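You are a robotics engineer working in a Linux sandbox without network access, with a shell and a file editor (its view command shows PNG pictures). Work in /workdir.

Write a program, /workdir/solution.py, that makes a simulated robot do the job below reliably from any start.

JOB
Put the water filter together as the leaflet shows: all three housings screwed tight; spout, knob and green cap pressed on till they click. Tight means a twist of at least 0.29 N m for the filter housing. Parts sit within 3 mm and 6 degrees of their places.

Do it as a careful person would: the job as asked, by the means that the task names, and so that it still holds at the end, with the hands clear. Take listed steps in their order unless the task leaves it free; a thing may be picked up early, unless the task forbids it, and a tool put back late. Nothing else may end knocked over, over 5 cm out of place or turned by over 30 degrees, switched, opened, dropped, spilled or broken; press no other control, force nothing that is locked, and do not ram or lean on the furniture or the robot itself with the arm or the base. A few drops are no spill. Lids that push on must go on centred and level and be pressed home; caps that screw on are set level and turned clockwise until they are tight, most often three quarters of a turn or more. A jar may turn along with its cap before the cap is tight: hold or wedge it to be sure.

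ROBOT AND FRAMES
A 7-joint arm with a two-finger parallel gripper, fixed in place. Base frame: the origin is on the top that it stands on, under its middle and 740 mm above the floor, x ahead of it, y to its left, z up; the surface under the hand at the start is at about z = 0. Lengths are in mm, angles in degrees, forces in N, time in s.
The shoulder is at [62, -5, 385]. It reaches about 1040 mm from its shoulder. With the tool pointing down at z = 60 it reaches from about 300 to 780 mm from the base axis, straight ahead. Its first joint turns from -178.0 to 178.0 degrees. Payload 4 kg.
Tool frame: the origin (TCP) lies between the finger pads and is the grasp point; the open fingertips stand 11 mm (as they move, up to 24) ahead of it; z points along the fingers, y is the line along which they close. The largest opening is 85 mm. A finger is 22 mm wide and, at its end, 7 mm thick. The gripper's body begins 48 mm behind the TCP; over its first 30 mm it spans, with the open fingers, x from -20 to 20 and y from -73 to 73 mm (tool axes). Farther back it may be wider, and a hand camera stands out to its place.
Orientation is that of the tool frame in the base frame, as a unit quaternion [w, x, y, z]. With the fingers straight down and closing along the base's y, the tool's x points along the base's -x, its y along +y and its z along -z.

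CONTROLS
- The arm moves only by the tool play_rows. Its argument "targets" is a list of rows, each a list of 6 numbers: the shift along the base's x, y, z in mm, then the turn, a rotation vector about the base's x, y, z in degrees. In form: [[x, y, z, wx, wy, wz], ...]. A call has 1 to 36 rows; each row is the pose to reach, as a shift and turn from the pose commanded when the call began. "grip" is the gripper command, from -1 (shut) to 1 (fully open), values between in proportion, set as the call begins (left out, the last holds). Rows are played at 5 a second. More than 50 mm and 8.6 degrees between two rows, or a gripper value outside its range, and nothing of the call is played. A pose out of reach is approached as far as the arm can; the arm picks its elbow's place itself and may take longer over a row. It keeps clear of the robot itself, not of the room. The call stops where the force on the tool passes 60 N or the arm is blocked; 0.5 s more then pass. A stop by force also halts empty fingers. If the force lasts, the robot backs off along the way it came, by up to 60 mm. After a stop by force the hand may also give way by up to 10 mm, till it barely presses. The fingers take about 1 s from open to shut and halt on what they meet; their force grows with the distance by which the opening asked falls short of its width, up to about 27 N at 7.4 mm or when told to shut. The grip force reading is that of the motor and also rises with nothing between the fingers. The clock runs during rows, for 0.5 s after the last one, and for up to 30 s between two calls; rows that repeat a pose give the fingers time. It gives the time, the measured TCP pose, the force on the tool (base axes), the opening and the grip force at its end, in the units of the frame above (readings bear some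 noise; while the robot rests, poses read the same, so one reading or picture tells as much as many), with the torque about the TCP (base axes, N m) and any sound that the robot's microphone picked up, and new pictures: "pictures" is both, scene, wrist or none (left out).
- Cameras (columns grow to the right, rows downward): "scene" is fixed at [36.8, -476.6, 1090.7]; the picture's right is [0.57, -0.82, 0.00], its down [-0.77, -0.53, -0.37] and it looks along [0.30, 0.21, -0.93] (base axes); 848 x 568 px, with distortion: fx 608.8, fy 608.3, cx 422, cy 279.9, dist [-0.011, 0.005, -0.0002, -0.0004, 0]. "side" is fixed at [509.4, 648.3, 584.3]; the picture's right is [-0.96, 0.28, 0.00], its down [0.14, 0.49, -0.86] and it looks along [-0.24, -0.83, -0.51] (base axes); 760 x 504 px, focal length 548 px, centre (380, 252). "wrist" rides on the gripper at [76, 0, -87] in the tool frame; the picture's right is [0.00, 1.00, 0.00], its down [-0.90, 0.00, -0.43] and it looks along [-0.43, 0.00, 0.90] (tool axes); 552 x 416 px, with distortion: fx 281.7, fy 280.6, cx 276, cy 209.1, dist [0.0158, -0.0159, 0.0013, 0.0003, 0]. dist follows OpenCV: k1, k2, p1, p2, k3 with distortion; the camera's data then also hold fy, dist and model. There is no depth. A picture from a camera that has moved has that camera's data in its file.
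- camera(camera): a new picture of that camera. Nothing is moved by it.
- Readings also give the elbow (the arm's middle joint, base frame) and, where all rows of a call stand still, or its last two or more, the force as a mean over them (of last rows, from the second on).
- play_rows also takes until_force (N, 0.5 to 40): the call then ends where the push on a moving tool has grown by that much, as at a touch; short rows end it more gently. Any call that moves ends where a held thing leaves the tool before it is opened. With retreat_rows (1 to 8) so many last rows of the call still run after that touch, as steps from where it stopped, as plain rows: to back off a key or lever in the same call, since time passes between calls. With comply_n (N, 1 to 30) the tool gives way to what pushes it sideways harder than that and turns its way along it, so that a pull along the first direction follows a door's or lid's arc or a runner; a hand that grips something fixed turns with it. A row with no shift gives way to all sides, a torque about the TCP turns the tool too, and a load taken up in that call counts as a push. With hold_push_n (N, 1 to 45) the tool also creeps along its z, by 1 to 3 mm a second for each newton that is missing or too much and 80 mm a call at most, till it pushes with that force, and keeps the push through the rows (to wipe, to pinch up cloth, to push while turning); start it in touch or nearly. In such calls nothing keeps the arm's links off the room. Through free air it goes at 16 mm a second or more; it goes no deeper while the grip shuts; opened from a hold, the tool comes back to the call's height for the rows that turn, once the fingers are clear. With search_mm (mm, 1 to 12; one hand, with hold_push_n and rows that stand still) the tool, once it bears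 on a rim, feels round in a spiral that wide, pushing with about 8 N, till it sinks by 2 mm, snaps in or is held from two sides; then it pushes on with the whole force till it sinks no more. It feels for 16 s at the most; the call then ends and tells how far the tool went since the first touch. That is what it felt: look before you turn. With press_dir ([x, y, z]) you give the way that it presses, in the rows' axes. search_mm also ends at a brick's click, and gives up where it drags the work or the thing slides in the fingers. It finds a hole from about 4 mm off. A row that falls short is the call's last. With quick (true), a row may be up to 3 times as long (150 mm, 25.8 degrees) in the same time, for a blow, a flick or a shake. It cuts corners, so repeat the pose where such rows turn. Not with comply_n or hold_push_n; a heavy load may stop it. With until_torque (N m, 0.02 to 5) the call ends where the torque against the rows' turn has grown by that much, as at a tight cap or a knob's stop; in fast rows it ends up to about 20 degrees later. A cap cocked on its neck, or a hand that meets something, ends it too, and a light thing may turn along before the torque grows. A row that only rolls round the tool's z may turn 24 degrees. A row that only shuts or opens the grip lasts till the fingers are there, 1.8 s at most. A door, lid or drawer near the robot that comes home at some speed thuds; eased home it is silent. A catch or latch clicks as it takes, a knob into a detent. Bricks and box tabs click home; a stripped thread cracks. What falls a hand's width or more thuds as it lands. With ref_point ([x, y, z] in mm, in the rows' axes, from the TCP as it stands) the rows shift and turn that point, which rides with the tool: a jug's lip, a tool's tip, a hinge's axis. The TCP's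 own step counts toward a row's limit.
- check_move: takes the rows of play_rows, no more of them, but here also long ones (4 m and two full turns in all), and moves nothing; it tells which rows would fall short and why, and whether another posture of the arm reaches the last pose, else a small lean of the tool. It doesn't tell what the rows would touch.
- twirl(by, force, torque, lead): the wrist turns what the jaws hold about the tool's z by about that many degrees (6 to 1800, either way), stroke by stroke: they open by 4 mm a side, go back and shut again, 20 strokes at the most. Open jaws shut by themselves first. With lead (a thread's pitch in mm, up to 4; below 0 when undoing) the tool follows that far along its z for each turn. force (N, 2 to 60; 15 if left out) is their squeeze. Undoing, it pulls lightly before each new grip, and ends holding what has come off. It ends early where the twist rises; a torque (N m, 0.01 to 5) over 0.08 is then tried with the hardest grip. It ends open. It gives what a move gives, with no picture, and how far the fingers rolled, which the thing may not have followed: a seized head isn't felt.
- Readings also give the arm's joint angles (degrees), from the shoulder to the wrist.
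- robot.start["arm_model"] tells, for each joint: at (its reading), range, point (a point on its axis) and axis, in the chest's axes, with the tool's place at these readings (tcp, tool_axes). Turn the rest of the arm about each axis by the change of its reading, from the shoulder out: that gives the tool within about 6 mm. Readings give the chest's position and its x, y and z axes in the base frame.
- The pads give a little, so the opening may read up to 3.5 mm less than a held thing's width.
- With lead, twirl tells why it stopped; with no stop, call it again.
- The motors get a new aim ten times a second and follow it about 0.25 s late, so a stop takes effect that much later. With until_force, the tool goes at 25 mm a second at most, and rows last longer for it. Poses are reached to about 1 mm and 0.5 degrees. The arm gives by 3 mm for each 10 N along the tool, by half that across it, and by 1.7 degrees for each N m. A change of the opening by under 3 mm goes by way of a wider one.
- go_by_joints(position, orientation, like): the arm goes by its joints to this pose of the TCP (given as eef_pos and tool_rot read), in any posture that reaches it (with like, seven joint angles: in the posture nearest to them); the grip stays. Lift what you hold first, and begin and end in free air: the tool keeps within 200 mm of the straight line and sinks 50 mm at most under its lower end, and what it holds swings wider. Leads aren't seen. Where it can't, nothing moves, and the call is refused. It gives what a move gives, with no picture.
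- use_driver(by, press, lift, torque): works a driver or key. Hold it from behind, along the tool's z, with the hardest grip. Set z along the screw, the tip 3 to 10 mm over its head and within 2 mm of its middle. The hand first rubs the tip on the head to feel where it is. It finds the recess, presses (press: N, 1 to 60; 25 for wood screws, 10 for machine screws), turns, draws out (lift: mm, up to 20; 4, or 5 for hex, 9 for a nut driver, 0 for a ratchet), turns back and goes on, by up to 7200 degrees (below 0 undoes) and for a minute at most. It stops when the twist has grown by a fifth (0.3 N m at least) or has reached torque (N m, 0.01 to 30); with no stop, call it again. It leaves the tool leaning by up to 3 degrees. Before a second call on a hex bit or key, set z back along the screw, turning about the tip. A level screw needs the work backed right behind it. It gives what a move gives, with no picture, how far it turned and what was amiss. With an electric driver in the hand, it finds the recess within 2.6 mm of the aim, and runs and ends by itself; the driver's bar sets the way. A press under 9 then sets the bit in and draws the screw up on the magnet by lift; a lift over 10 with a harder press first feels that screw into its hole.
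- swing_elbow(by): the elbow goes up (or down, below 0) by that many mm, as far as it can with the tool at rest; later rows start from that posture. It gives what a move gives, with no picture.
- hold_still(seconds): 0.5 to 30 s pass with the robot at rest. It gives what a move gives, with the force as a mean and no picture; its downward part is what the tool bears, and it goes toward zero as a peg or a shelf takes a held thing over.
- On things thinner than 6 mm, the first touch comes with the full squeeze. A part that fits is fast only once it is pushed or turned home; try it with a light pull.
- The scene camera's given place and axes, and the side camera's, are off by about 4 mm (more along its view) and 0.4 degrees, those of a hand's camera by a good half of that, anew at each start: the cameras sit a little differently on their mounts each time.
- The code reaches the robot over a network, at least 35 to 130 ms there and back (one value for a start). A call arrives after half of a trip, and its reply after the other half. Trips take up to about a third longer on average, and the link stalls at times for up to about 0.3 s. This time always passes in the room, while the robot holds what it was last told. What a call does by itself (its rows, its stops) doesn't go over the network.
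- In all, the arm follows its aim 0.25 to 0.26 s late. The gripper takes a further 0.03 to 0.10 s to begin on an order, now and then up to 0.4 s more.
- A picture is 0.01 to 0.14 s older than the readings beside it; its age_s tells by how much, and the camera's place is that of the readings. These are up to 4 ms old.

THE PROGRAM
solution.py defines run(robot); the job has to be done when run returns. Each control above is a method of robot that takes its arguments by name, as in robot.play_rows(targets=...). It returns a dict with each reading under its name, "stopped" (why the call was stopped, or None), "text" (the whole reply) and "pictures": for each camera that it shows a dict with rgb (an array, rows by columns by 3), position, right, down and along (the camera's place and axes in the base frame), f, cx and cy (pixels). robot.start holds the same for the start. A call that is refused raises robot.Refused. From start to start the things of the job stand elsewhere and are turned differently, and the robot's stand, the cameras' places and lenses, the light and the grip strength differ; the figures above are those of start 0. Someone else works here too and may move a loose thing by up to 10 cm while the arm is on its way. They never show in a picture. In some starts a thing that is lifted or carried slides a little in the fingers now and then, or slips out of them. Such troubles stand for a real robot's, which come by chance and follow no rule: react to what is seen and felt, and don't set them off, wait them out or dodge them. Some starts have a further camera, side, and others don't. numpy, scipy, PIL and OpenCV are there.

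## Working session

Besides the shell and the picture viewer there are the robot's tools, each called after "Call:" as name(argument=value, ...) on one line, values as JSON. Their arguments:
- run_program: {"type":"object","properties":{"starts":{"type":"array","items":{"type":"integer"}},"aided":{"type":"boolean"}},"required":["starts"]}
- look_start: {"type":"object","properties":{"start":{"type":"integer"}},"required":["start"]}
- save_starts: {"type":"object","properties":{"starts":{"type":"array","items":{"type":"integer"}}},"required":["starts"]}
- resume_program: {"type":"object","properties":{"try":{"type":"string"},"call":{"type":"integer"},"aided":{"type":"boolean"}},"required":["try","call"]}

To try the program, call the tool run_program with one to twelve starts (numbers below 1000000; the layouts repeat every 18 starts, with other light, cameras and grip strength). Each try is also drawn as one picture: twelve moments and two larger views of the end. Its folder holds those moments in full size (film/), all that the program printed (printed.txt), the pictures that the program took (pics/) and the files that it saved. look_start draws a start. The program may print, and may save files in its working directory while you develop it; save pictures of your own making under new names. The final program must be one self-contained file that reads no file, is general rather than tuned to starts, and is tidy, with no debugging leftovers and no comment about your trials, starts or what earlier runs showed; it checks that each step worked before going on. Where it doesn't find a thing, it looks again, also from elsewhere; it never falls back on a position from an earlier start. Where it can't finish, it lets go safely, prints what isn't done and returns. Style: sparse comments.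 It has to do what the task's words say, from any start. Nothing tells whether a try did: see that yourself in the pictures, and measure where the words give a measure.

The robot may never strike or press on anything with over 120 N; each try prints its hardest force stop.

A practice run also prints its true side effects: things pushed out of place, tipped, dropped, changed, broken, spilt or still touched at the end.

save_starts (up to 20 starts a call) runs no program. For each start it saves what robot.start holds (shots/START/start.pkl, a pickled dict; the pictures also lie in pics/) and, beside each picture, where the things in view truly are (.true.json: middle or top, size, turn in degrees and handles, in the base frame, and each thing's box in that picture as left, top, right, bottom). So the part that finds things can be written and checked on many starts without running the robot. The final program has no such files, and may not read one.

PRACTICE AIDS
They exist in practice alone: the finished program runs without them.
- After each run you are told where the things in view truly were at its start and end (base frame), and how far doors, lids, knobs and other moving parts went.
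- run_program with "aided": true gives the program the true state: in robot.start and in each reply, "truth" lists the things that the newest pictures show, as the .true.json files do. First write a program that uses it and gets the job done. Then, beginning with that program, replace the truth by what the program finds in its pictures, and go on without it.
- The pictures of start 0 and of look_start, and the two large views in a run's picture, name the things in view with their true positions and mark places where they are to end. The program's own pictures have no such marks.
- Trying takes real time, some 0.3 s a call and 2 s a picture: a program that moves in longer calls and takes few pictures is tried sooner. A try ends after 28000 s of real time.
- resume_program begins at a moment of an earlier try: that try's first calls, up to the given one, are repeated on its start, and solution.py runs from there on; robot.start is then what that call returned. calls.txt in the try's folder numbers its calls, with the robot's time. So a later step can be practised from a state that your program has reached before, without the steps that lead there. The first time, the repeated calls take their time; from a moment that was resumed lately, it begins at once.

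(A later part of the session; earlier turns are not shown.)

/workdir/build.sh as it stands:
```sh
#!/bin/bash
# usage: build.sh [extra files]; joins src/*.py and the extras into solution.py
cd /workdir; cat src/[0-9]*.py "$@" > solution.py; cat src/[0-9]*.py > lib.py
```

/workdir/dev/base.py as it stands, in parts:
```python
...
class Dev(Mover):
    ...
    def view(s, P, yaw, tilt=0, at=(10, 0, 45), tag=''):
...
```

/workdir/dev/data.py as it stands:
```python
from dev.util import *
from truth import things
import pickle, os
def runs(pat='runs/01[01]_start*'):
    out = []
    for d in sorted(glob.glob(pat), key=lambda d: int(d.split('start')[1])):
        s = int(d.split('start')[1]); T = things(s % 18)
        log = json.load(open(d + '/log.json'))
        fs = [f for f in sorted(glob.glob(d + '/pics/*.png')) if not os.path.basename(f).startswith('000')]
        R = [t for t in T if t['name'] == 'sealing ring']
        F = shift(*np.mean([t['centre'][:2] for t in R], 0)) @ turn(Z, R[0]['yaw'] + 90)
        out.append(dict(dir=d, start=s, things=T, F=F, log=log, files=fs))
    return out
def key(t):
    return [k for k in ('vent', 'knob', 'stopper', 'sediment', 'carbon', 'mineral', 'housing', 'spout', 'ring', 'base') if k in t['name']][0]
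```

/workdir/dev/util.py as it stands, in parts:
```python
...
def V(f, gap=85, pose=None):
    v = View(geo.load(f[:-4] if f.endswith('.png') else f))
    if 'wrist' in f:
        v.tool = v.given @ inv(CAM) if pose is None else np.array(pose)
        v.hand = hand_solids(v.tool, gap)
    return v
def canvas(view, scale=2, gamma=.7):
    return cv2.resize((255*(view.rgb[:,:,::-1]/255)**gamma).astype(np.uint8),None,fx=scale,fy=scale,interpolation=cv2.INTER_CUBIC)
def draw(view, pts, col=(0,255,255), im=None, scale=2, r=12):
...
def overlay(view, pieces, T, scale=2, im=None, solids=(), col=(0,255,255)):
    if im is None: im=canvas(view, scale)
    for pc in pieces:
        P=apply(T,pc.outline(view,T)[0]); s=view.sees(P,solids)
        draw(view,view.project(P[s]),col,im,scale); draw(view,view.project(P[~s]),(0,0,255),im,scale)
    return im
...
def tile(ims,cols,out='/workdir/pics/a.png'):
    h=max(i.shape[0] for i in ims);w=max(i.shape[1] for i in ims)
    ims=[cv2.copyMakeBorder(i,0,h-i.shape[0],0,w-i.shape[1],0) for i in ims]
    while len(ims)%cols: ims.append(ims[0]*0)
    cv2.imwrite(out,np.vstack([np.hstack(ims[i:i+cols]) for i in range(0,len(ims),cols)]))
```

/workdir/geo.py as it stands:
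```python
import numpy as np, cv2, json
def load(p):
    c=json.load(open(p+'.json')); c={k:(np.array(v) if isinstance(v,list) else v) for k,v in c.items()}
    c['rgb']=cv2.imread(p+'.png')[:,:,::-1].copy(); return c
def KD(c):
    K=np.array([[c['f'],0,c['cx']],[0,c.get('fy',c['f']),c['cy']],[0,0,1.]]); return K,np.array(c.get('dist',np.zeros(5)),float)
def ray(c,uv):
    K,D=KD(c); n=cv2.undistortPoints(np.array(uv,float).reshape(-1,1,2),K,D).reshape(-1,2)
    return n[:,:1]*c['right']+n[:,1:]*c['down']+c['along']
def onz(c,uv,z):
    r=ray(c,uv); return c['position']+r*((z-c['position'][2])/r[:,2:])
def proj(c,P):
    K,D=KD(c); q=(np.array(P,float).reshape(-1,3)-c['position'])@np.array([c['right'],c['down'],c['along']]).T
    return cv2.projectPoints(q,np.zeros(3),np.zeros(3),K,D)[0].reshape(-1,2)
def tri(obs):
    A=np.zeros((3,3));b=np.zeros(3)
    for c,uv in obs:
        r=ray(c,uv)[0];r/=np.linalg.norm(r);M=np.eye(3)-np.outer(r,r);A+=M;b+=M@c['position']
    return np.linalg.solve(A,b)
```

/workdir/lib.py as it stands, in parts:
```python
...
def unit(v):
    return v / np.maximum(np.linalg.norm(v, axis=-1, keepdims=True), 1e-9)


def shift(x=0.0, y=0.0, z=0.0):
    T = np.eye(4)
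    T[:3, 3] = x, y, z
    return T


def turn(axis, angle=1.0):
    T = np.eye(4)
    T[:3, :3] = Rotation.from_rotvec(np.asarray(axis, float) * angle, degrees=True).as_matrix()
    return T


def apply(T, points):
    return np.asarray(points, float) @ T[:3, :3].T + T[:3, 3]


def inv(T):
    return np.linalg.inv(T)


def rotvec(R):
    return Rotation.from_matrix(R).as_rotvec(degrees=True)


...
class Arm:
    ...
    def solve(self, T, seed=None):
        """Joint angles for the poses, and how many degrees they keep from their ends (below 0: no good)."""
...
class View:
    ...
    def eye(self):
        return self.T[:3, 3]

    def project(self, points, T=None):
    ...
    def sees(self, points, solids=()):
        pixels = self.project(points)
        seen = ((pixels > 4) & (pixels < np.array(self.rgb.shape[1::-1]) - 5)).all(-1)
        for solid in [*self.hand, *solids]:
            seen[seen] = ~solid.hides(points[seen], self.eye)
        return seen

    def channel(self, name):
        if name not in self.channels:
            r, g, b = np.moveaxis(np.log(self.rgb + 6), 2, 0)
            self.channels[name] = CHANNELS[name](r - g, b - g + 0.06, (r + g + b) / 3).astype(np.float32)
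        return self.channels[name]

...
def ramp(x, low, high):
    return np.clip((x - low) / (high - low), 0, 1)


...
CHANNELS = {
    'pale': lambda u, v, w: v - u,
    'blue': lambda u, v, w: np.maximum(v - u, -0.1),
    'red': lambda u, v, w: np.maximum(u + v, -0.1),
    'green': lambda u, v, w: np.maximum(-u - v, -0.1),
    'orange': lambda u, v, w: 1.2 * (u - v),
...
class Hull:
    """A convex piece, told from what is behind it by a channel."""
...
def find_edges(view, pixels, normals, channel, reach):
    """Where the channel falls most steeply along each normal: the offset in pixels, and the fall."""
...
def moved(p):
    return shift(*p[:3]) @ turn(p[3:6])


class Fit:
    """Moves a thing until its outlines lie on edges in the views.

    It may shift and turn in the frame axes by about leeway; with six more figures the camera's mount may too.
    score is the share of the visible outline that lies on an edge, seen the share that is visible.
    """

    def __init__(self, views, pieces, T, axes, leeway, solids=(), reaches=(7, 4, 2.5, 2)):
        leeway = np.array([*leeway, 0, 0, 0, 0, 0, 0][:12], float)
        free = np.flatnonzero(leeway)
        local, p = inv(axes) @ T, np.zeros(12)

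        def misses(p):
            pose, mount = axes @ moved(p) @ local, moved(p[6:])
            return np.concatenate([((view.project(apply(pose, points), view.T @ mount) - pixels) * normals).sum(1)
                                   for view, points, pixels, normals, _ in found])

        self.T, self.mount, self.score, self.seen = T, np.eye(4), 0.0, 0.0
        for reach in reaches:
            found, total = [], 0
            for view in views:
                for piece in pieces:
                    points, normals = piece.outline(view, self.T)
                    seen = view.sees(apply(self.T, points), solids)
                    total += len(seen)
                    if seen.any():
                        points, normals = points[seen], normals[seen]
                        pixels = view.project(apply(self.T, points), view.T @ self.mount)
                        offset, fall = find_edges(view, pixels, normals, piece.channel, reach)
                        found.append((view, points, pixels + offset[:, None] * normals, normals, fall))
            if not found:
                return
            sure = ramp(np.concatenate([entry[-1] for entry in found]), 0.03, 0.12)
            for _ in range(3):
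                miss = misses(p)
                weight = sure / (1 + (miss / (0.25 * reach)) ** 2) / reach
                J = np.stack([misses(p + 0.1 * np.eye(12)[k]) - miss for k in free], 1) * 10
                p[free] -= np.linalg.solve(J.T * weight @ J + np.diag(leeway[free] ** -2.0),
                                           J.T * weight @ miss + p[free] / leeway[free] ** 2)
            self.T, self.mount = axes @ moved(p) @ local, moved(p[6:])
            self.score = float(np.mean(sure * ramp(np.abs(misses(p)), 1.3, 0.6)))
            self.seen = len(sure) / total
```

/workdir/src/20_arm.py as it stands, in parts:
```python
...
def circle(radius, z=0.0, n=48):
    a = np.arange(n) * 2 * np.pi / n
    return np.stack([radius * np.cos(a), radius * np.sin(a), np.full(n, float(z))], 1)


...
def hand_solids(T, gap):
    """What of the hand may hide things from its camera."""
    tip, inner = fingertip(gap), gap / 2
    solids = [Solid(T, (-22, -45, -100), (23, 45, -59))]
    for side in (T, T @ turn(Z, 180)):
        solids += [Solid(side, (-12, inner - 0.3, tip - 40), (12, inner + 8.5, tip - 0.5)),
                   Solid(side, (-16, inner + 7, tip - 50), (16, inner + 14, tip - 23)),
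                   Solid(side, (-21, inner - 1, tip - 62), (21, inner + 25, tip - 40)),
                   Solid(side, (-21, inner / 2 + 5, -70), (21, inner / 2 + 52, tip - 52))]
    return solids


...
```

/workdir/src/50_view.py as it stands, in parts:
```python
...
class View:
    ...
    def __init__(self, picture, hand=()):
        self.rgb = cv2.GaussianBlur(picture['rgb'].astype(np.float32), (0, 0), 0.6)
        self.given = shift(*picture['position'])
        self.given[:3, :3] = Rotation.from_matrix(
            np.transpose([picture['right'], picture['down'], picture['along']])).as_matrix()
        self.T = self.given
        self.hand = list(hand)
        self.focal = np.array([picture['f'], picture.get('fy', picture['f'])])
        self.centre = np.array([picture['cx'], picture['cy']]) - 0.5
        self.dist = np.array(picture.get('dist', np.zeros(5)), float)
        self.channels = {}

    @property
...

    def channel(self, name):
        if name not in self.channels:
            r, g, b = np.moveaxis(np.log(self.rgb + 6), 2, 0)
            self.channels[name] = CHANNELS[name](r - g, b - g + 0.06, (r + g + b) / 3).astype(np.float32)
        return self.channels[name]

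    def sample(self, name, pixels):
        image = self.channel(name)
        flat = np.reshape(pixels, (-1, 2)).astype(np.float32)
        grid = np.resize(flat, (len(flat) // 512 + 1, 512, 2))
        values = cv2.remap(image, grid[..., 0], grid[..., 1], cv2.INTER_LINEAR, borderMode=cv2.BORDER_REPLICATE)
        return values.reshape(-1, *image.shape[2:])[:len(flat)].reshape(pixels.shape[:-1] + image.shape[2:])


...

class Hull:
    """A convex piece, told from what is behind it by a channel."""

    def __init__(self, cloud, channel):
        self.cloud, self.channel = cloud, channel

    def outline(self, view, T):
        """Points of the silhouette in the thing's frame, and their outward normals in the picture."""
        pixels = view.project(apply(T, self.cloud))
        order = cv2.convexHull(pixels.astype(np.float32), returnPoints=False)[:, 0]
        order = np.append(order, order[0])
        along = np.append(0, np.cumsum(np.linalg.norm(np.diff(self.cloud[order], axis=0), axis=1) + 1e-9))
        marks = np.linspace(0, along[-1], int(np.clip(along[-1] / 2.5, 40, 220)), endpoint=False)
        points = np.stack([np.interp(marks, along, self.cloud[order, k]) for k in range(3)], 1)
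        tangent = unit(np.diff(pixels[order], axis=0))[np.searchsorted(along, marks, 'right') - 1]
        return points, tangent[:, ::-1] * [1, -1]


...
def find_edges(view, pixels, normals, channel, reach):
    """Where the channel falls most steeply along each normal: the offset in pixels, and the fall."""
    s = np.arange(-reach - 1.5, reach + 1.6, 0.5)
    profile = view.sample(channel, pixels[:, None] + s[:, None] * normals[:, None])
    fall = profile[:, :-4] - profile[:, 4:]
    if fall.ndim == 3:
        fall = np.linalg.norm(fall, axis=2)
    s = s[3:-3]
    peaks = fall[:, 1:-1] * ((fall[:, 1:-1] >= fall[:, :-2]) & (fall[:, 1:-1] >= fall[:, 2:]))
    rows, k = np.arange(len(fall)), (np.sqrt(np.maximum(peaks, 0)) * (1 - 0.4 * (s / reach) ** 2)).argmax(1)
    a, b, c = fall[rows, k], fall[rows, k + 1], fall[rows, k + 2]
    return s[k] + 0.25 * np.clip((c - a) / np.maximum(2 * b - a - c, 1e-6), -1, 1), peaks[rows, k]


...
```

View /workdir/pics/a.png

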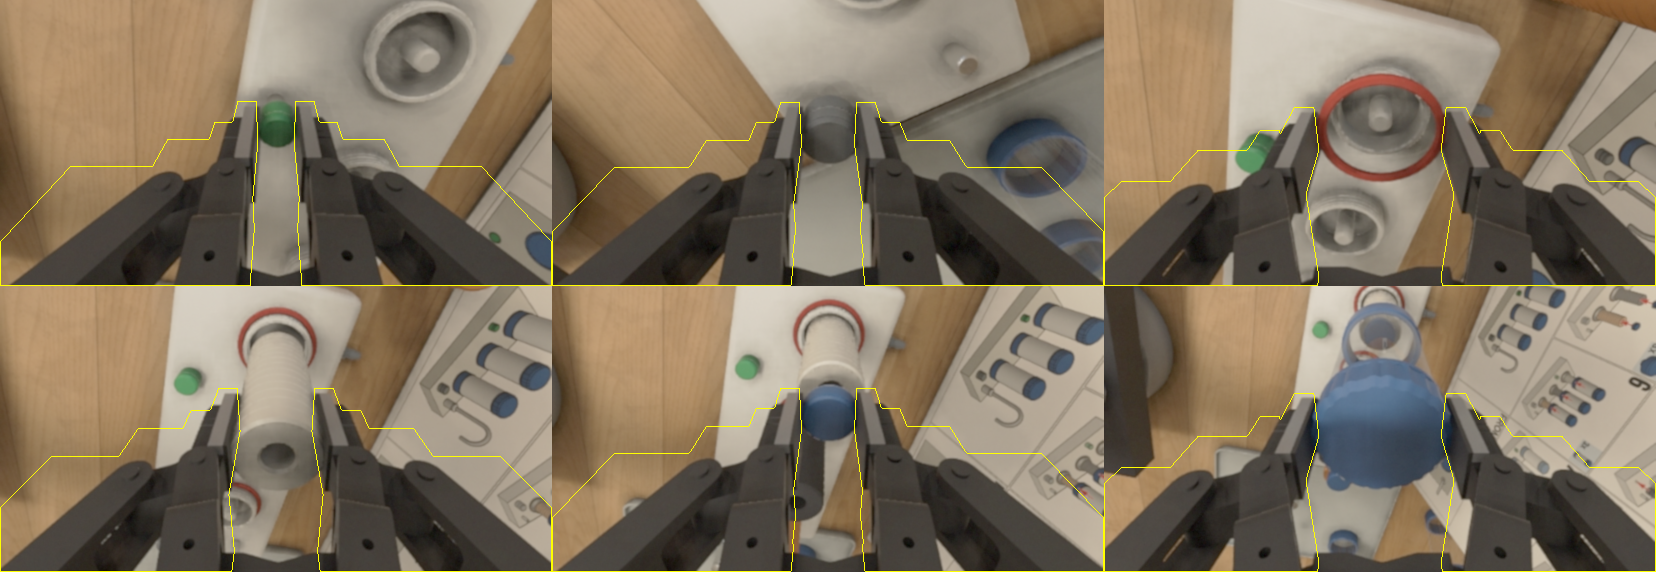

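```bash
cd /workdir && cat > src/60_parts.py <<'E'

# ---------------------------------------------------------------- the parts

def drum(radius, low, high):
    return np.vstack([circle(radius, low), circle(radius, high)])


def rounded_box(length, width, radius, levels):
    """Points round a box with round corners; levels are pairs of a height and an inset."""
    rims = [circle(radius - inset, z, 24) @ turn(Z, 7.5)[:3, :3] for z, inset in levels]
    return np.vstack([rim + np.sign(rim) * [length / 2 - radius, width / 2 - radius, 0] for rim in rims])


class Disc:
    """A round face or hole, seen from the side that it faces."""

    def __init__(self, middle, radius, channel, facing=1):
        self.middle, self.radius, self.channel, self.facing = np.array(middle, float), radius, channel, facing

    def outline(self, view, T):
        rim = circle(self.radius, 0, int(np.clip(2.5 * self.radius, 16, 48)))
        if unit(apply(inv(T), view.eye) - self.middle)[2] * self.facing < 0.3:
            rim = rim[:0]
        points = self.middle + rim
        pixels = view.project(apply(T, points))
        normals = unit(view.project(apply(T, points + 0.01 * np.cross(Z, rim))) - pixels)[:, ::-1] * [1, -1]
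        return points, normals * np.sign((normals * (pixels - view.project(apply(T, self.middle)))).sum(1))[:, None]


NECKS = [(-108, 14), (-22, 14), (64, 14)]
DECK = 40.0
BASE_BODY = Hull(rounded_box(310, 130, 7.5, [(0, 5), (2.2, 2.2), (7.5, 0), (32.5, 0), (35.4, 0.6), (37.8, 2.2),
                                             (39.4, 4.6), (40, 7.4)]), 'pale')
BASE_PIECES = [BASE_BODY] + [Disc((*neck, 52), 20.4, 'dark') for neck in NECKS]
E
./build.sh; cat > t1.py <<'E'
from dev.data import *
import time
ims=[]
for r in runs():
    t=[t for t in r['things'] if key(t)=='base'][0]
    B0=shift(*t['centre'][:2])@turn(Z,t['yaw'])@shift(y=-9.5)
    vs=[V(f,85,l['pose']) for l,f in zip(r['log'],r['files']) if l['tag'] in('base','survey','home')]
    t0=time.time()
    f=Fit(vs,BASE_PIECES,B0,B0,(10,10,0,0,0,5,2,2,2,.3,.3,.3))
    D=inv(B0)@f.T
    print(r['start'],np.round(D[:3,3],1),np.round(rotvec(D[:3,:3])[2],2),'mount',np.round(f.mount[:3,3],1),np.round(rotvec(f.mount[:3,:3]),2),round(f.score,2),round(f.seen,2),round(time.time()-t0,1))
    if len(ims)<4:
        for v in vs[-2:]:
            v.T=v.given@f.mount
            ims.append(overlay(v,BASE_PIECES,f.T,1.5))
tile(ims,2)
E
python3 t1.py
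```

```text
0 [-1.5  0.8  0. ] -0.3 mount [-2.4 -1.4 -2.8] [ 0.26 -0.06 -0.09] 0.71 0.63 0.2
1 [ 0.8 -1.3  0. ] 0.38 mount [ 2.3 -0.6  3.1] [ 0.04 -0.13 -0.27] 0.85 0.67 0.2
3 [ 1.2 -2.4  0. ] -0.21 mount [-1.  -2.1  0.7] [-0.42  0.03  0.08] 0.72 0.63 0.2
9 [-0.3  0.2  0. ] 0.49 mount [ 0.5 -3.   0.6] [-0.26 -0.19 -0.15] 0.94 0.7 0.2
12 [ 0.5 -0.3  0. ] -0.08 mount [ 0.3 -1.1  4.8] [0.04 0.06 0.12] 0.9 0.69 0.2
14 [-0.3 -0.6  0. ] -0.28 mount [-1.6 -1.5  3.9] [ 0.1  -0.22 -0.07] 0.9 0.67 0.2
16 [ 0.7 -0.3  0. ] -0.44 mount [0.9 0.2 1.4] [ 0.11 -0.    0.05] 0.76 0.61 0.2
20 [-0.3  0.2  0. ] -0.46 mount [ 0.9 -2.6  2.4] [-0.23  0.    0.4 ] 0.8 0.66 0.2
22 [0.2 1.3 0. ] 0.16 mount [-1.6 -0.6  4.6] [-0.17 -0.02 -0.08] 0.94 0.69 0.2
42 [-0.1 -0.1  0. ] -0.37 mount [-0.7  1.1  2.7] [ 0.   -0.   -0.11] 0.92 0.7 0.2
43 [ 0.1 -0.1  0. ] -0.28 mount [-1.1 -2.4  1.1] [-0.1   0.22  0.06] 0.78 0.64 0.2
62 [0.4 0.2 0. ] -0.29 mount [ 1.   0.4 -3.4] [-0.08  0.03  0.15] 0.89 0.68 0.2
82 [ 0.  -0.4  0. ] 0.5 mount [-2.3 -0.9  1.5] [-0.08 -0.1   0.03] 0.94 0.67 0.2
101 [-1.1  0.6  0. ] -0.36 mount [1.8 1.  1.2] [ 0.04 -0.22  0.09] 0.96 0.67 0.2
121 [-0.4  1.2  0. ] 0.52 mount [-0.  -0.6  1.3] [ 0.06 -0.11 -0.12] 0.91 0.7 0.2
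141 [ 0.7 -0.2  0. ] 0.51 mount [ 1.6 -0.6 -1.3] [-0.2  -0.29 -0.2 ] 0.96 0.68 0.2
161 [-0.3 -0.4  0. ] -0.39 mount [0.5 0.8 3.2] [ 0.02 -0.13  0.12] 0.96 0.69 0.2
```

View /workdir/pics/a.png

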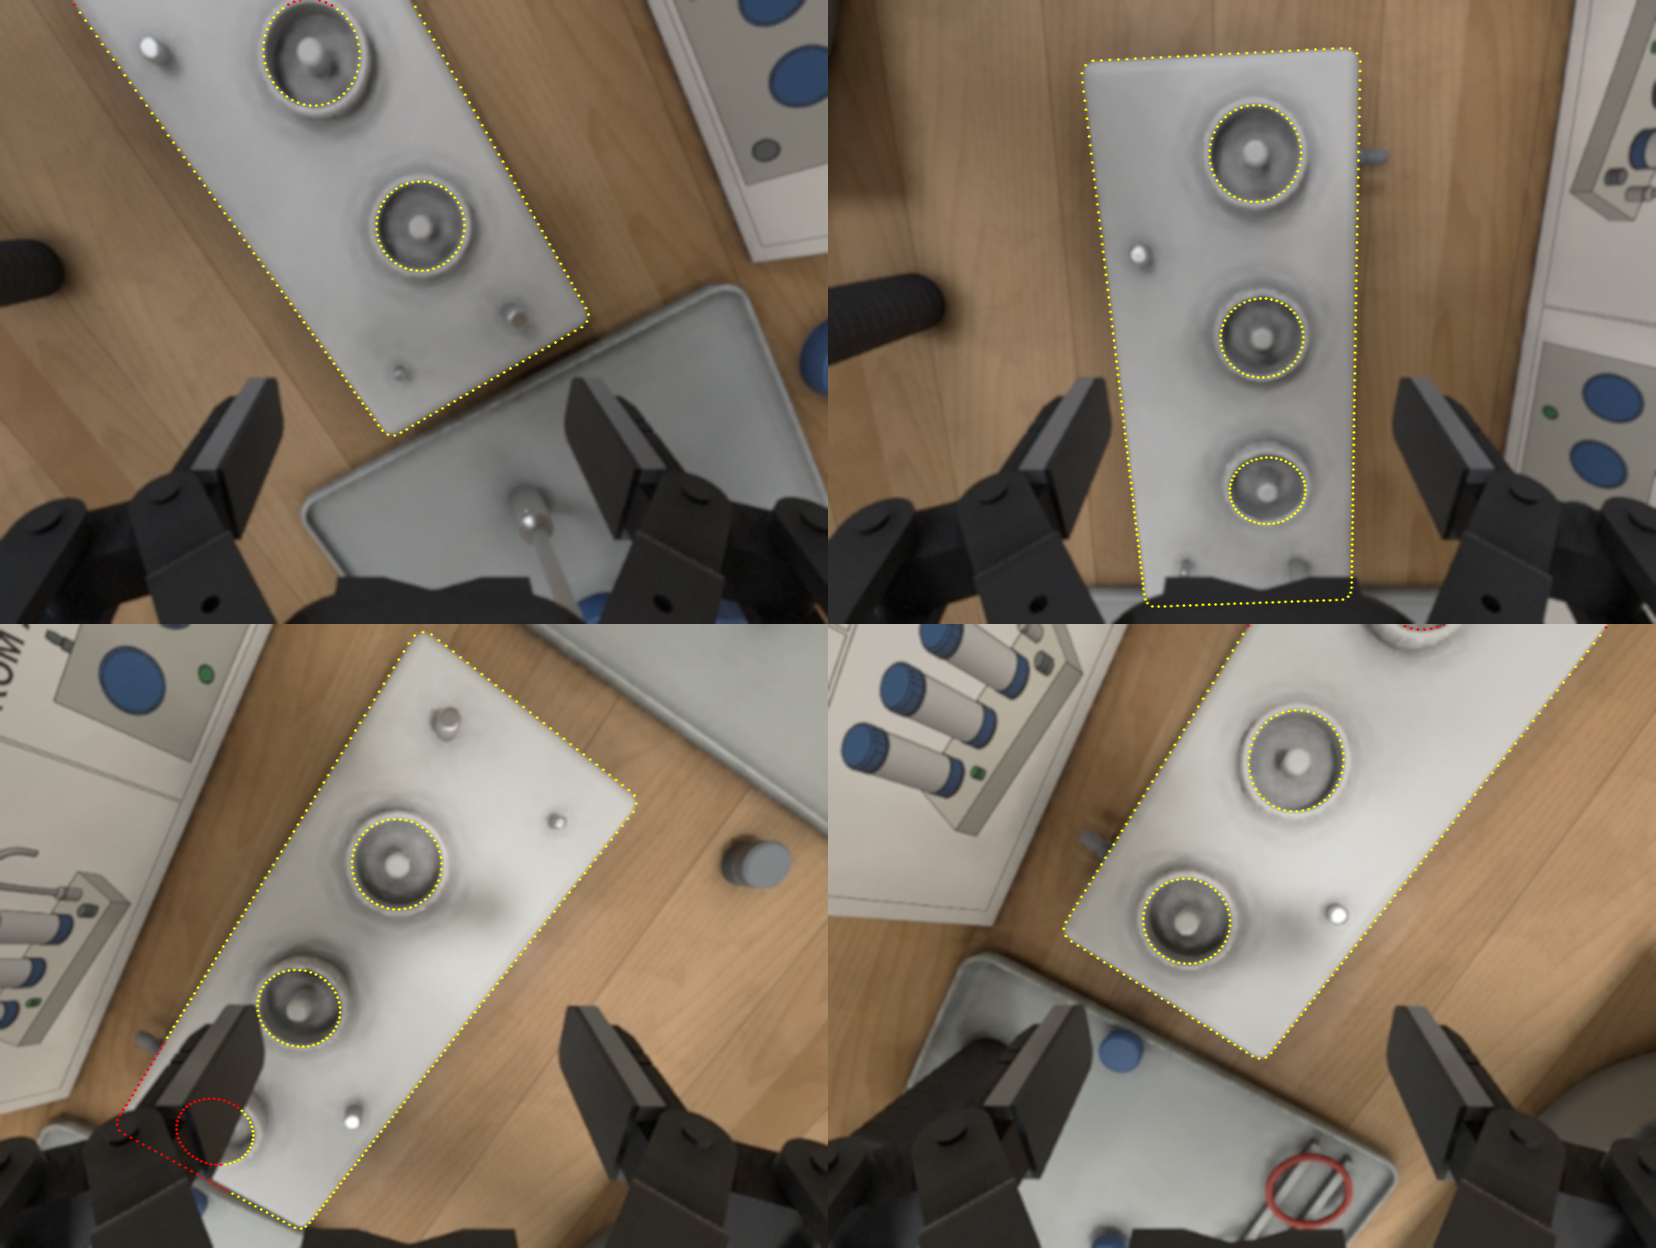

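```bash
cd /workdir && sed -i 's/(23, 45, -59)/(24, 45, -53)/' src/20_arm.py && ./build.sh; cat > t1.py <<'E'
from dev.data import *
for r in runs():
    if r['start'] not in (0,3,16,43,101): continue
    t=[t for t in r['things'] if key(t)=='base'][0]
    B0=shift(*t['centre'][:2])@turn(Z,t['yaw'])@shift(y=-9.5)
    L=[(l,f) for l,f in zip(r['log'],r['files']) if l['tag'] in('base','survey','home')]
    vs=[V(f,85,l['pose']) for l,f in L]
    f=Fit(vs,BASE_PIECES,B0,B0,(10,10,0,0,0,5,2,2,2,.3,.3,.3))
    print(r['start'],np.round((inv(B0)@f.T)[:3,3],1),round(f.score,2))
    for v,(l,fn) in zip(vs,L):
        j=json.load(open(fn[:-4]+'.json'))
        v.T=v.given@f.mount
        g=Fit([v],BASE_PIECES,f.T,f.T,(5,5,5,0,0,2))
        D=inv(f.T)@g.T; M=inv(v.tool@CAM)@v.given
        print('   ',l['tag'],np.round(D[:3,3],1),np.round(rotvec(D[:3,:3])[2],2),round(g.score,2),round(g.seen,2),j.get('age_s'),'given vs tool',np.round(M[:3,3],1),np.round(rotvec(M[:3,:3]),2))
print({k:v for k,v in j.items()})
E
python3 t1.py
```

```text
0 [-1.4  0.8  0. ] 0.75
    home [-0.7  1.1  3.6] 0.02 0.9 0.35 0.046 given vs tool [-0.4  1.   0.2] [ 0.   -0.03  0.03]
    survey [0. 0. 0.] -0.0 0.0 0.0 0.051 given vs tool [-0.5  0.9  0. ] [-0.17 -0.01 -0.02]
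    survey [-1.1  0.7  3.6] 0.07 0.94 0.5 0.046 given vs tool [-0.   1.4  0.1] [-0.08 -0.11 -0.04]
    survey [-0.1  0.1  1.8] 0.05 0.84 1.0 0.032 given vs tool [-0.2  1.3  0.1] [-0.05 -0.1  -0.01]
    survey [2.7 0.5 3.2] 0.17 0.82 1.0 0.052 given vs tool [-0.6  0.7  0.1] [-0.15 -0.16 -0.02]
    survey [ 4.3 -0.1  5.8] 0.0 0.94 0.34 0.038 given vs tool [-0.5  1.1  0. ] [-0.11 -0.05  0.07]
    base [ 0.6 -0.1 -0.3] 0.07 0.86 0.63 0.023 given vs tool [ 0.1 -0.4 -0.2] [ 0.09 -0.11  0.02]
    base [-0.4 -0.1 -1. ] 0.03 0.86 0.88 0.049 given vs tool [-0.  -0.4 -0.2] [0.13 0.08 0.08]
3 [ 1.1 -2.4  0. ] 0.73
    home [0.5 0.3 4.1] 0.03 0.82 0.55 0.086 given vs tool [0.6 0.9 0.1] [-0.02  0.03 -0.12]
    survey [ 0. -0.  0.] -0.0 0.0 0.0 0.096 given vs tool [ 0.5  0.4 -0.3] [0.02 0.08 0.03]
    survey [-1.1  1.   4.5] 0.16 0.93 0.51 0.106 given vs tool [ 0.6 -0.2 -0.5] [ 0.02  0.03 -0.06]
    survey [0.6 0.8 2.9] 0.17 0.86 1.0 0.112 given vs tool [ 0.5 -0.  -0.2] [ 0.16 -0.   -0.06]
    survey [1.6 0.9 2.2] 0.31 0.77 1.0 0.099 given vs tool [ 0.4 -0.1 -0.6] [ 0.1   0.09 -0.02]
    survey [4.5 2.  5.6] 0.15 0.81 0.44 0.111 given vs tool [ 0.3 -0.4 -0.4] [ 0.03  0.06 -0.05]
    base [ 0.1 -0.3 -0.4] 0.13 0.88 0.82 0.109 given vs tool [ 0.5 -0.3 -0. ] [-0.02  0.08 -0.03]
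    base [-0.1  0.3  0.2] 0.05 0.84 0.61 0.1 given vs tool [ 0.6 -0.5 -0.4] [-0.05 -0.06  0.1 ]
16 [ 0.7 -0.4  0. ] 0.78
    home [0. 0. 0.] -0.0 0.0 0.0 0.026 given vs tool [ 0.4 -0.2 -0.3] [ 0.03 -0.02  0.03]
    survey [-3.1 -0.6  4. ] -0.14 0.84 0.55 0.041 given vs tool [ 0.6  0.6 -0.1] [-0.02  0.01  0.05]
    survey [-1.1 -0.1  1.7] -0.03 0.89 1.0 0.029 given vs tool [0.2 0.6 0.1] [ 0.07 -0.02 -0.08]
    survey [0.4 0.1 2.2] -0.0 0.85 1.0 0.045 given vs tool [ 0.5  0.5 -0.1] [ 0.01  0.   -0.01]
    survey [1.5 1.5 4.9] -0.24 0.83 0.4 0.04 given vs tool [0.9 0.5 0.1] [ 0.01 -0.05  0.01]
    survey [0. 0. 0.] -0.0 0.0 0.0 0.043 given vs tool [ 0.8  0.7 -0.2] [ 0.06 -0.05  0.01]
    base [ 0.  -0.  -0.1] 0.0 0.77 0.86 0.042 given vs tool [ 0.  -0.6 -0. ] [-0.08 -0.02 -0.05]
    base [-0.1 -0.  -0.2] -0.01 0.79 0.89 0.023 given vs tool [ 0.5 -0.3 -0.4] [ 0.03 -0.04  0.05]
43 [ 0.2 -0.1  0. ] 0.79
    home [ 0.7 -1.1  5.2] 0.09 0.98 0.31 0.093 given vs tool [-0.3  0.2 -0.4] [ 0.14  0.1  -0.08]
    survey [0. 0. 0.] -0.0 0.0 0.0 0.111 given vs tool [-0.4 -0.4 -0.5] [-0.02  0.07 -0.11]
    survey [ 1.2 -0.7  5.8] 0.03 0.92 0.46 0.103 given vs tool [-0.5  0.  -0.3] [ 0.06  0.04 -0.07]
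    survey [ 0.  -0.   2.6] 0.02 0.91 1.0 0.105 given vs tool [ 0.1  0.4 -0.1] [ 0.21  0.01 -0.05]
    survey [-2.  -0.   2.6] 0.02 0.85 1.0 0.097 given vs tool [-0.3 -0.  -0.7] [ 0.12  0.07 -0.03]
    survey [-3.9  1.   4.4] -0.12 0.83 0.47 0.099 given vs tool [-0.2 -0.2 -0. ] [ 0.13  0.05 -0.05]
    base [ 0.1  0.  -0.1] 0.03 0.89 0.86 0.094 given vs tool [ 0.2  0.1 -0.1] [-0.1  -0.   -0.08]
    base [-0.6 -0.1 -0.6] 0.0 0.84 0.89 0.109 given vs tool [ 0.2 -0.  -0.1] [ 0.    0.1  -0.13]
101 [-1.   0.8  0. ] 0.96
    home [-0.3 -0.1  1.8] 0.01 0.98 0.72 0.109 given vs tool [-0.2  0.9 -0.1] [ 0.02 -0.01 -0.04]
    survey [0. 0. 0.] -0.0 0.0 0.0 0.109 given vs tool [-0.7  0.5  0.3] [-0.02  0.06 -0.08]
    survey [-0.2  0.1  1.9] 0.04 0.99 0.6 0.102 given vs tool [-0.3  0.8  0. ] [ 0.09  0.07 -0.04]
    survey [0.  0.2 1.1] 0.01 0.99 1.0 0.11 given vs tool [-0.6  0.7 -0.1] [ 0.03  0.06 -0.1 ]
    survey [1.1 0.1 1.4] 0.03 0.97 0.88 0.125 given vs tool [-0.9  1.  -0.1] [-0.01  0.04 -0.1 ]
    survey [1.  0.1 2.6] -0.09 0.97 0.22 0.109 given vs tool [-0.4  0.8  0.2] [-0.03  0.05 -0.03]
    base [ 0.3 -0.1 -0.2] 0.06 0.99 0.77 0.127 given vs tool [-0.   0.8 -0. ] [ 0.03  0.1  -0.09]
    base [-0.3  0.  -0.3] -0.02 0.98 0.78 0.097 given vs tool [0.  0.6 0.2] [-0.1   0.08 -0.03]
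{'position': [322.0, -122.2, 250.1], 'right': [-0.5038, 0.8638, -0.0001], 'down': [0.8397, 0.4897, 0.2345], 'along': [0.2026, 0.118, -0.9721], 'f': 281.7, 'cx': 276.0, 'cy': 209.1, 'fy': 280.6, 'dist': [0.0158, -0.0159, 0.0013, 0.0003, 0], 'model': 'radial', 'age_s': 0.097}
```

```bash
cd /workdir && python3 - <<'E'
s=open('src/50_view.py').read()
a=s.index("class Fit:")
s=s[:a]+'''class Fit:
    """Moves a thing until its outlines lie on edges in the views.

    It may shift and turn in the frame axes by about leeway; with six more figures the camera's mount may too.
    Blur makes a piece look a little thicker or thinner, which is allowed for.
    score is the share of the visible outline that lies on an edge, seen the share that is visible.
    """

    def __init__(self, views, pieces, T, axes, leeway, solids=(), reaches=(7, 4, 2.5, 2)):
        leeway = np.array([*leeway, 0, 0, 0, 0, 0, 0][:12] + [BLUR] * len(pieces), float)
        free = np.flatnonzero(leeway)
        local, p = inv(axes) @ T, np.zeros(len(leeway))

        def misses(p):
            pose, mount = axes @ moved(p) @ local, moved(p[6:])
            return np.concatenate([((view.project(apply(pose, points), view.T @ mount) - pixels) * normals).sum(1)
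                                   + p[k] for view, k, points, pixels, normals, _ in found])

        self.T, self.mount, self.score, self.seen = T, np.eye(4), 0.0, 0.0
        for reach in reaches:
            found, total = [], 0
            for view in views:
                for k, piece in enumerate(pieces, 12):
                    points, normals = piece.outline(view, self.T)
                    seen = view.sees(apply(self.T, points), solids)
                    total += len(seen)
                    if seen.any():
                        points, normals = points[seen], normals[seen]
                        pixels = view.project(apply(self.T, points), view.T @ self.mount) + p[k] * normals
                        offset, fall = find_edges(view, pixels, normals, piece.channel, reach)
                        found.append((view, k, points, pixels + offset[:, None] * normals, normals, fall))
            if not found:
                return
            sure = ramp(np.concatenate([entry[-1] for entry in found]), 0.03, 0.12)
            for _ in range(3):
                miss = misses(p)
                weight = sure / (1 + (miss / (0.25 * reach)) ** 2) / reach
                J = np.stack([misses(p + 0.1 * np.eye(len(p))[k]) - miss for k in free], 1) * 10
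                p[free] -= np.linalg.solve(J.T * weight @ J + np.diag(leeway[free] ** -2.0),
                                           J.T * weight @ miss + p[free] / leeway[free] ** 2)
            self.T, self.mount = axes @ moved(p) @ local, moved(p[6:])
            self.score = float(np.mean(sure * ramp(np.abs(misses(p)), 1.3, 0.6)))
            self.seen = len(sure) / total
            self.p, self.rms = p, np.sqrt((weight * miss ** 2).sum() / (weight.sum() + 1e-9))


BLUR = 0.3
'''
s=s.replace("            self.channels[name] = CHANNELS[name](r - g, b - g + 0.06, (r + g + b) / 3).astype(np.float32)",
"            self.channels[name] = CHANNELS[name](r - g, b - g + 0.06, (r + g + b) / 3).astype(np.float32)")
open('src/50_view.py','w').write(s)
E
./build.sh; cat > t1.py <<'E'
from dev.data import *
import lib
data=[]
for r in runs():
    t=[t for t in r['things'] if key(t)=='base'][0]
    B0=shift(*t['centre'][:2])@turn(Z,t['yaw'])@shift(y=-9.5)
    data.append((r,B0,[V(f,85) for l,f in zip(r['log'],r['files']) if l['tag'] in('base','survey','home')]))
lib.CHANNELS['pl']=lambda u,v,w:(np.exp(v)-np.exp(u))*np.exp(w)/130
lib.CHANNELS['ph']=lambda u,v,w:(v-u)*np.sqrt(np.exp(w)/130)
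lib.CHANNELS['pl2']=lambda u,v,w:(np.exp(v)-.8*np.exp(u))*np.exp(w)/130
lib.CHANNELS['dl']=lambda u,v,w:-np.exp(w)/130
for ch,dk,bl in (('pale','dark',1e-3),('pale','dark',.3),('ph','dark',.3),('pl','dark',.3),('pl','dl',.3),('pl2','dl',.3),('pl2','dl',1e-3)):
    lib.BLUR=bl; out=[]
    P=[Hull(BASE_BODY.cloud,ch)]+[Disc((*n,52),20.4,dk) for n in NECKS]
    for r,B0,vs in data:
        f=Fit(vs,P,B0,B0,(10,10,0,0,0,5,2,2,2,.3,.3,.3)); D=inv(B0)@f.T
        out.append([*D[:2,3],*f.p[6:12],f.p[12],f.p[13:].mean(),f.score,f.rms])
    out=np.array(out); print(ch,dk,bl,'\n  mean',np.round(out.mean(0),2),'\n  sd  ',np.round(out.std(0),2))
E
python3 t1.py
```

```text
pale dark 0.001 
  mean [ 0.02 -0.1  -0.06 -0.74  1.53 -0.04 -0.07 -0.    0.   -0.    0.89  0.38] 
  sd   [0.64 0.86 1.37 1.25 2.28 0.16 0.12 0.15 0.   0.   0.08 0.07]
pale dark 0.3 
  mean [-0.05 -0.07 -0.29 -0.38  0.41 -0.02 -0.03  0.01  0.61 -0.23  0.97  0.23] 
  sd   [0.63 0.6  1.49 1.07 2.35 0.15 0.14 0.15 0.17 0.11 0.01 0.02]
ph dark 0.3 
  mean [-0.05 -0.05 -0.33 -0.4   0.34 -0.03 -0.02  0.01  0.48 -0.23  0.97  0.22] 
  sd   [0.64 0.6  1.49 1.08 2.37 0.15 0.14 0.15 0.15 0.11 0.01 0.02]
pl dark 0.3 
  mean [-0.06 -0.07 -0.41 -0.4   0.23 -0.04 -0.01  0.02  0.14 -0.23  0.9   0.22] 
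  sd   [0.62 0.61 1.45 1.1  2.36 0.16 0.14 0.15 0.15 0.11 0.04 0.02]
pl dl 0.3 
  mean [-0.07 -0.07 -0.36 -0.42  0.37 -0.04 -0.02  0.02  0.1  -0.06  0.9   0.22] 
  sd   [0.61 0.62 1.41 1.11 2.35 0.16 0.14 0.15 0.14 0.08 0.04 0.02]
pl2 dl 0.3 
  mean [-0.05 -0.07 -0.31 -0.47  0.5  -0.04 -0.04  0.01 -0.02 -0.07  0.96  0.2 ] 
  sd   [0.61 0.62 1.41 1.11 2.35 0.16 0.13 0.15 0.1  0.08 0.01 0.02]
pl2 dl 0.001 
  mean [-0.06 -0.08 -0.34 -0.45  0.44 -0.03 -0.03  0.01 -0.   -0.    0.95  0.22] 
  sd   [0.61 0.62 1.4  1.11 2.34 0.16 0.13 0.15 0.   0.   0.01 0.02]
```

```bash
cd /workdir && python3 - <<'E'
s=open('src/50_view.py').read()
a=s.index("    def channel(self, name):"); b=s.index("class Hull:")
s=s[:a]+'''    def sample(self, pixels):
        flat = np.reshape(pixels, (-1, 2)).astype(np.float32)
        grid = np.resize(flat, (len(flat) // 512 + 1, 512, 2))
        values = cv2.remap(self.rgb, grid[..., 0], grid[..., 1], cv2.INTER_LINEAR, borderMode=cv2.BORDER_REPLICATE)
        return values.reshape(-1, 3)[:len(flat)].reshape(*pixels.shape[:-1], 3)


def ramp(x, low, high):
    return np.clip((x - low) / (high - low), 0, 1)


# Mixes of red, green and blue that are higher on a piece than around it; ANY is for whatever change.
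PALE, BLUE, RED, GREEN, ORANGE = (-0.8, 0, 1), (-1, 0, 1), (1, -2, 1), (-1, 2, -1), (1.3, -1, -1)
DARK, LIGHT = (-0.33, -0.33, -0.33), (0.33, 0.33, 0.33)
ANY = ((0.5, 1.2), (0.5, 0), (0.5, -1.2))


def contrast(inside, outside, channel):
    step = (inside - outside) @ np.array(channel, np.float32)
    return (np.linalg.norm(step, axis=-1) if channel is ANY else step) / ((inside + outside).mean(-1) / 2 + 15)


'''+s[b:]
s=s.replace('''    profile = view.sample(channel, pixels[:, None] + s[:, None] * normals[:, None])
    fall = profile[:, :-4] - profile[:, 4:]
    if fall.ndim == 3:
        fall = np.linalg.norm(fall, axis=2)
''','''    profile = view.sample(pixels[:, None] + s[:, None] * normals[:, None])
    fall = (profile[:, :-4] - profile[:, 4:]) @ np.array(channel, np.float32)
    if channel is ANY:
        fall = np.linalg.norm(fall, axis=2)
    fall /= profile.mean((1, 2))[:, None] + 15
''')
s=s.replace("        self.channels = {}\n","")
s=s.replace("self.rgb = cv2.GaussianBlur(picture['rgb'].astype(np.float32), (0, 0), 0.6)","self.rgb = cv2.GaussianBlur(picture['rgb'] * np.float32([1, 1, 1.06]), (0, 0), 0.6)")
s=s.replace("BLUR = 0.3\n","").replace("[BLUR]","[0.2]")
open('src/50_view.py','w').write(s)
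s=open('src/60_parts.py').read()
s=s.replace("'pale'","PALE").replace("'dark'","DARK")
open('src/60_parts.py','w').write(s)
s=open('dev/util.py').read()
s=s.replace("(255*(view.rgb[:,:,::-1]/255)**gamma)","(255*np.clip(view.rgb[:,:,::-1]/255,0,1)**gamma)")
open('dev/util.py','w').write(s)
E
cat >> dev/data.py <<'E'
def calibrated(pat='runs/01[01]_start*'):
    """runs with views (mount-corrected), base pose"""
    R = runs(pat)
    for r in R:
        t = [t for t in r['things'] if key(t) == 'base'][0]
        B0 = shift(*t['centre'][:2]) @ turn(Z, t['yaw']) @ shift(y=-9.5)
        r['views'] = [V(f, 85) for f in r['files']]
        for v, l in zip(r['views'], r['log']): v.tag = l['tag']
        f = Fit([v for v in r['views'] if v.tag != 'scene'], BASE_PIECES, B0, B0, (10, 10, 0, 0, 0, 5, 2, 2, 2, .3, .3, .3))
        r['B'], r['mount'], r['fit'] = f.T, f.mount, f
        for v in r['views']:
            if v.tag != 'scene': v.T = v.given @ f.mount
    return R
def tpose(t):
    return shift(*t['centre'][:2], t['foot_top_z'][0]) @ turn(Z, t['yaw'])
E
./build.sh; cat > t1.py <<'E'
from dev.data import *
R=calibrated()
print([round(r['fit'].score,2) for r in R])
for L,W,h,ins in ((310,253,14,0),(306,250,14,0),(310,250,14,3),(310,253,18,3),(310,253,10,3),(314,256,14,3)):
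    P=[Hull(rounded_box(L,W,14,[(0,ins),(h,0)]),PALE)]
    out=[]
    for r in R[:8]:
        vs=[v for v in r['views'] if v.tag!='scene']
        T=r['F']@shift(105,-1)
        f=Fit(vs,P,T,T,(10,10,0,0,0,3),reaches=(9,5,3,2)); D=inv(r['F'])@f.T
        out.append([*D[:2,3],rotvec(D[:3,:3])[2],f.p[12],f.score,f.rms])
    out=np.array(out); print(L,W,h,ins,np.round(out.mean(0),2),np.round(out.std(0),2))
ims=[]
r=R[0]
for v in r['views']:
    if v.tag in('sediment',):
        T=r['F']@shift(105,-1); f=Fit([v for v in r['views'] if v.tag!='scene'],P,T,T,(10,10,0,0,0,3),reaches=(9,5,3,2))
        ims.append(overlay(v,P,f.T,3))
tile(ims,1)
E
python3 t1.py
```

```text
[0.95, 0.94, 0.95, 0.94, 0.94, 0.92, 0.95, 0.96, 0.97, 0.92, 0.97, 0.92, 0.93, 0.94, 0.95, 0.94, 0.96]
310 253 14 0 [104.57   0.83   0.22  -0.58   0.61   0.48] [0.95 0.9  0.06 0.12 0.06 0.05]
306 250 14 0 [1.0489e+02 5.0000e-02 2.2000e-01 4.0000e-02 6.1000e-01 5.2000e-01] [1.09 0.75 0.08 0.11 0.06 0.05]
310 250 14 3 [104.58  -0.24   0.17  -0.34   0.74   0.4 ] [0.9  0.77 0.06 0.09 0.06 0.04]
310 253 18 3 [104.66  -0.28   0.18  -1.02   0.52   0.52] [0.97 1.32 0.13 0.14 0.07 0.05]
310 253 10 3 [104.56   0.59   0.2    0.11   0.73   0.43] [0.89 0.96 0.06 0.16 0.06 0.07]
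314 256 14 3 [104.12   0.78   0.2   -1.28   0.56   0.49] [0.85 1.26 0.11 0.44 0.05 0.06]
```

```bash
cd /workdir && cat > t1.py <<'E'
from dev.data import *
from scipy.optimize import minimize
R=calibrated()[:6]
def ev(x,show=False):
    L,W,h,ins,rad=x
    P=[Hull(rounded_box(L,W,rad,[(0,min(ins,rad-.1)),(h-2,0),(h,1)]),PALE)]
    out=[]
    for r in R:
        vs=[v for v in r['views'] if v.tag in('survey','home','sediment')]
        T=r['F']@shift(104.6,0)
        f=Fit(vs,P,T,T,(10,10,0,0,0,3),reaches=(4,2)); D=inv(r['F'])@f.T
        out.append([*D[:2,3],rotvec(D[:3,:3])[2],f.p[12],f.score,f.rms])
    out=np.array(out)
    if show: print(np.round(x,1),np.round(out.mean(0),2),np.round(out.std(0),2)); return P
    return -out[:,4].mean()+out[:,5].mean()+.3*abs(out[:,3].mean())
x0=np.array([310,250,13,8,14.])
res=minimize(ev,x0,method='Nelder-Mead',options=dict(maxfev=120,initial_simplex=np.vstack([x0,x0+np.diag([-3,2,-3,4,3])])))
P=ev(res.x,True)
r=R[0]; T=r['F']@shift(104.6,0); f=Fit([v for v in r['views'] if v.tag!='scene'],P,T,T,(10,10,0,0,0,3),reaches=(9,5,3,2))
v=[v for v in r['views'] if v.tag=='sediment'][0]
tile([overlay(v,P,f.T,3)[300:1100,200:1400]],1)
E
python3 t1.py
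```

```text
[311.4 251.7  12.1  12.1  17.8] [104.44  -0.17   0.18  -0.     0.94   0.24] [1.03 0.8  0.05 0.07 0.02 0.02]
```

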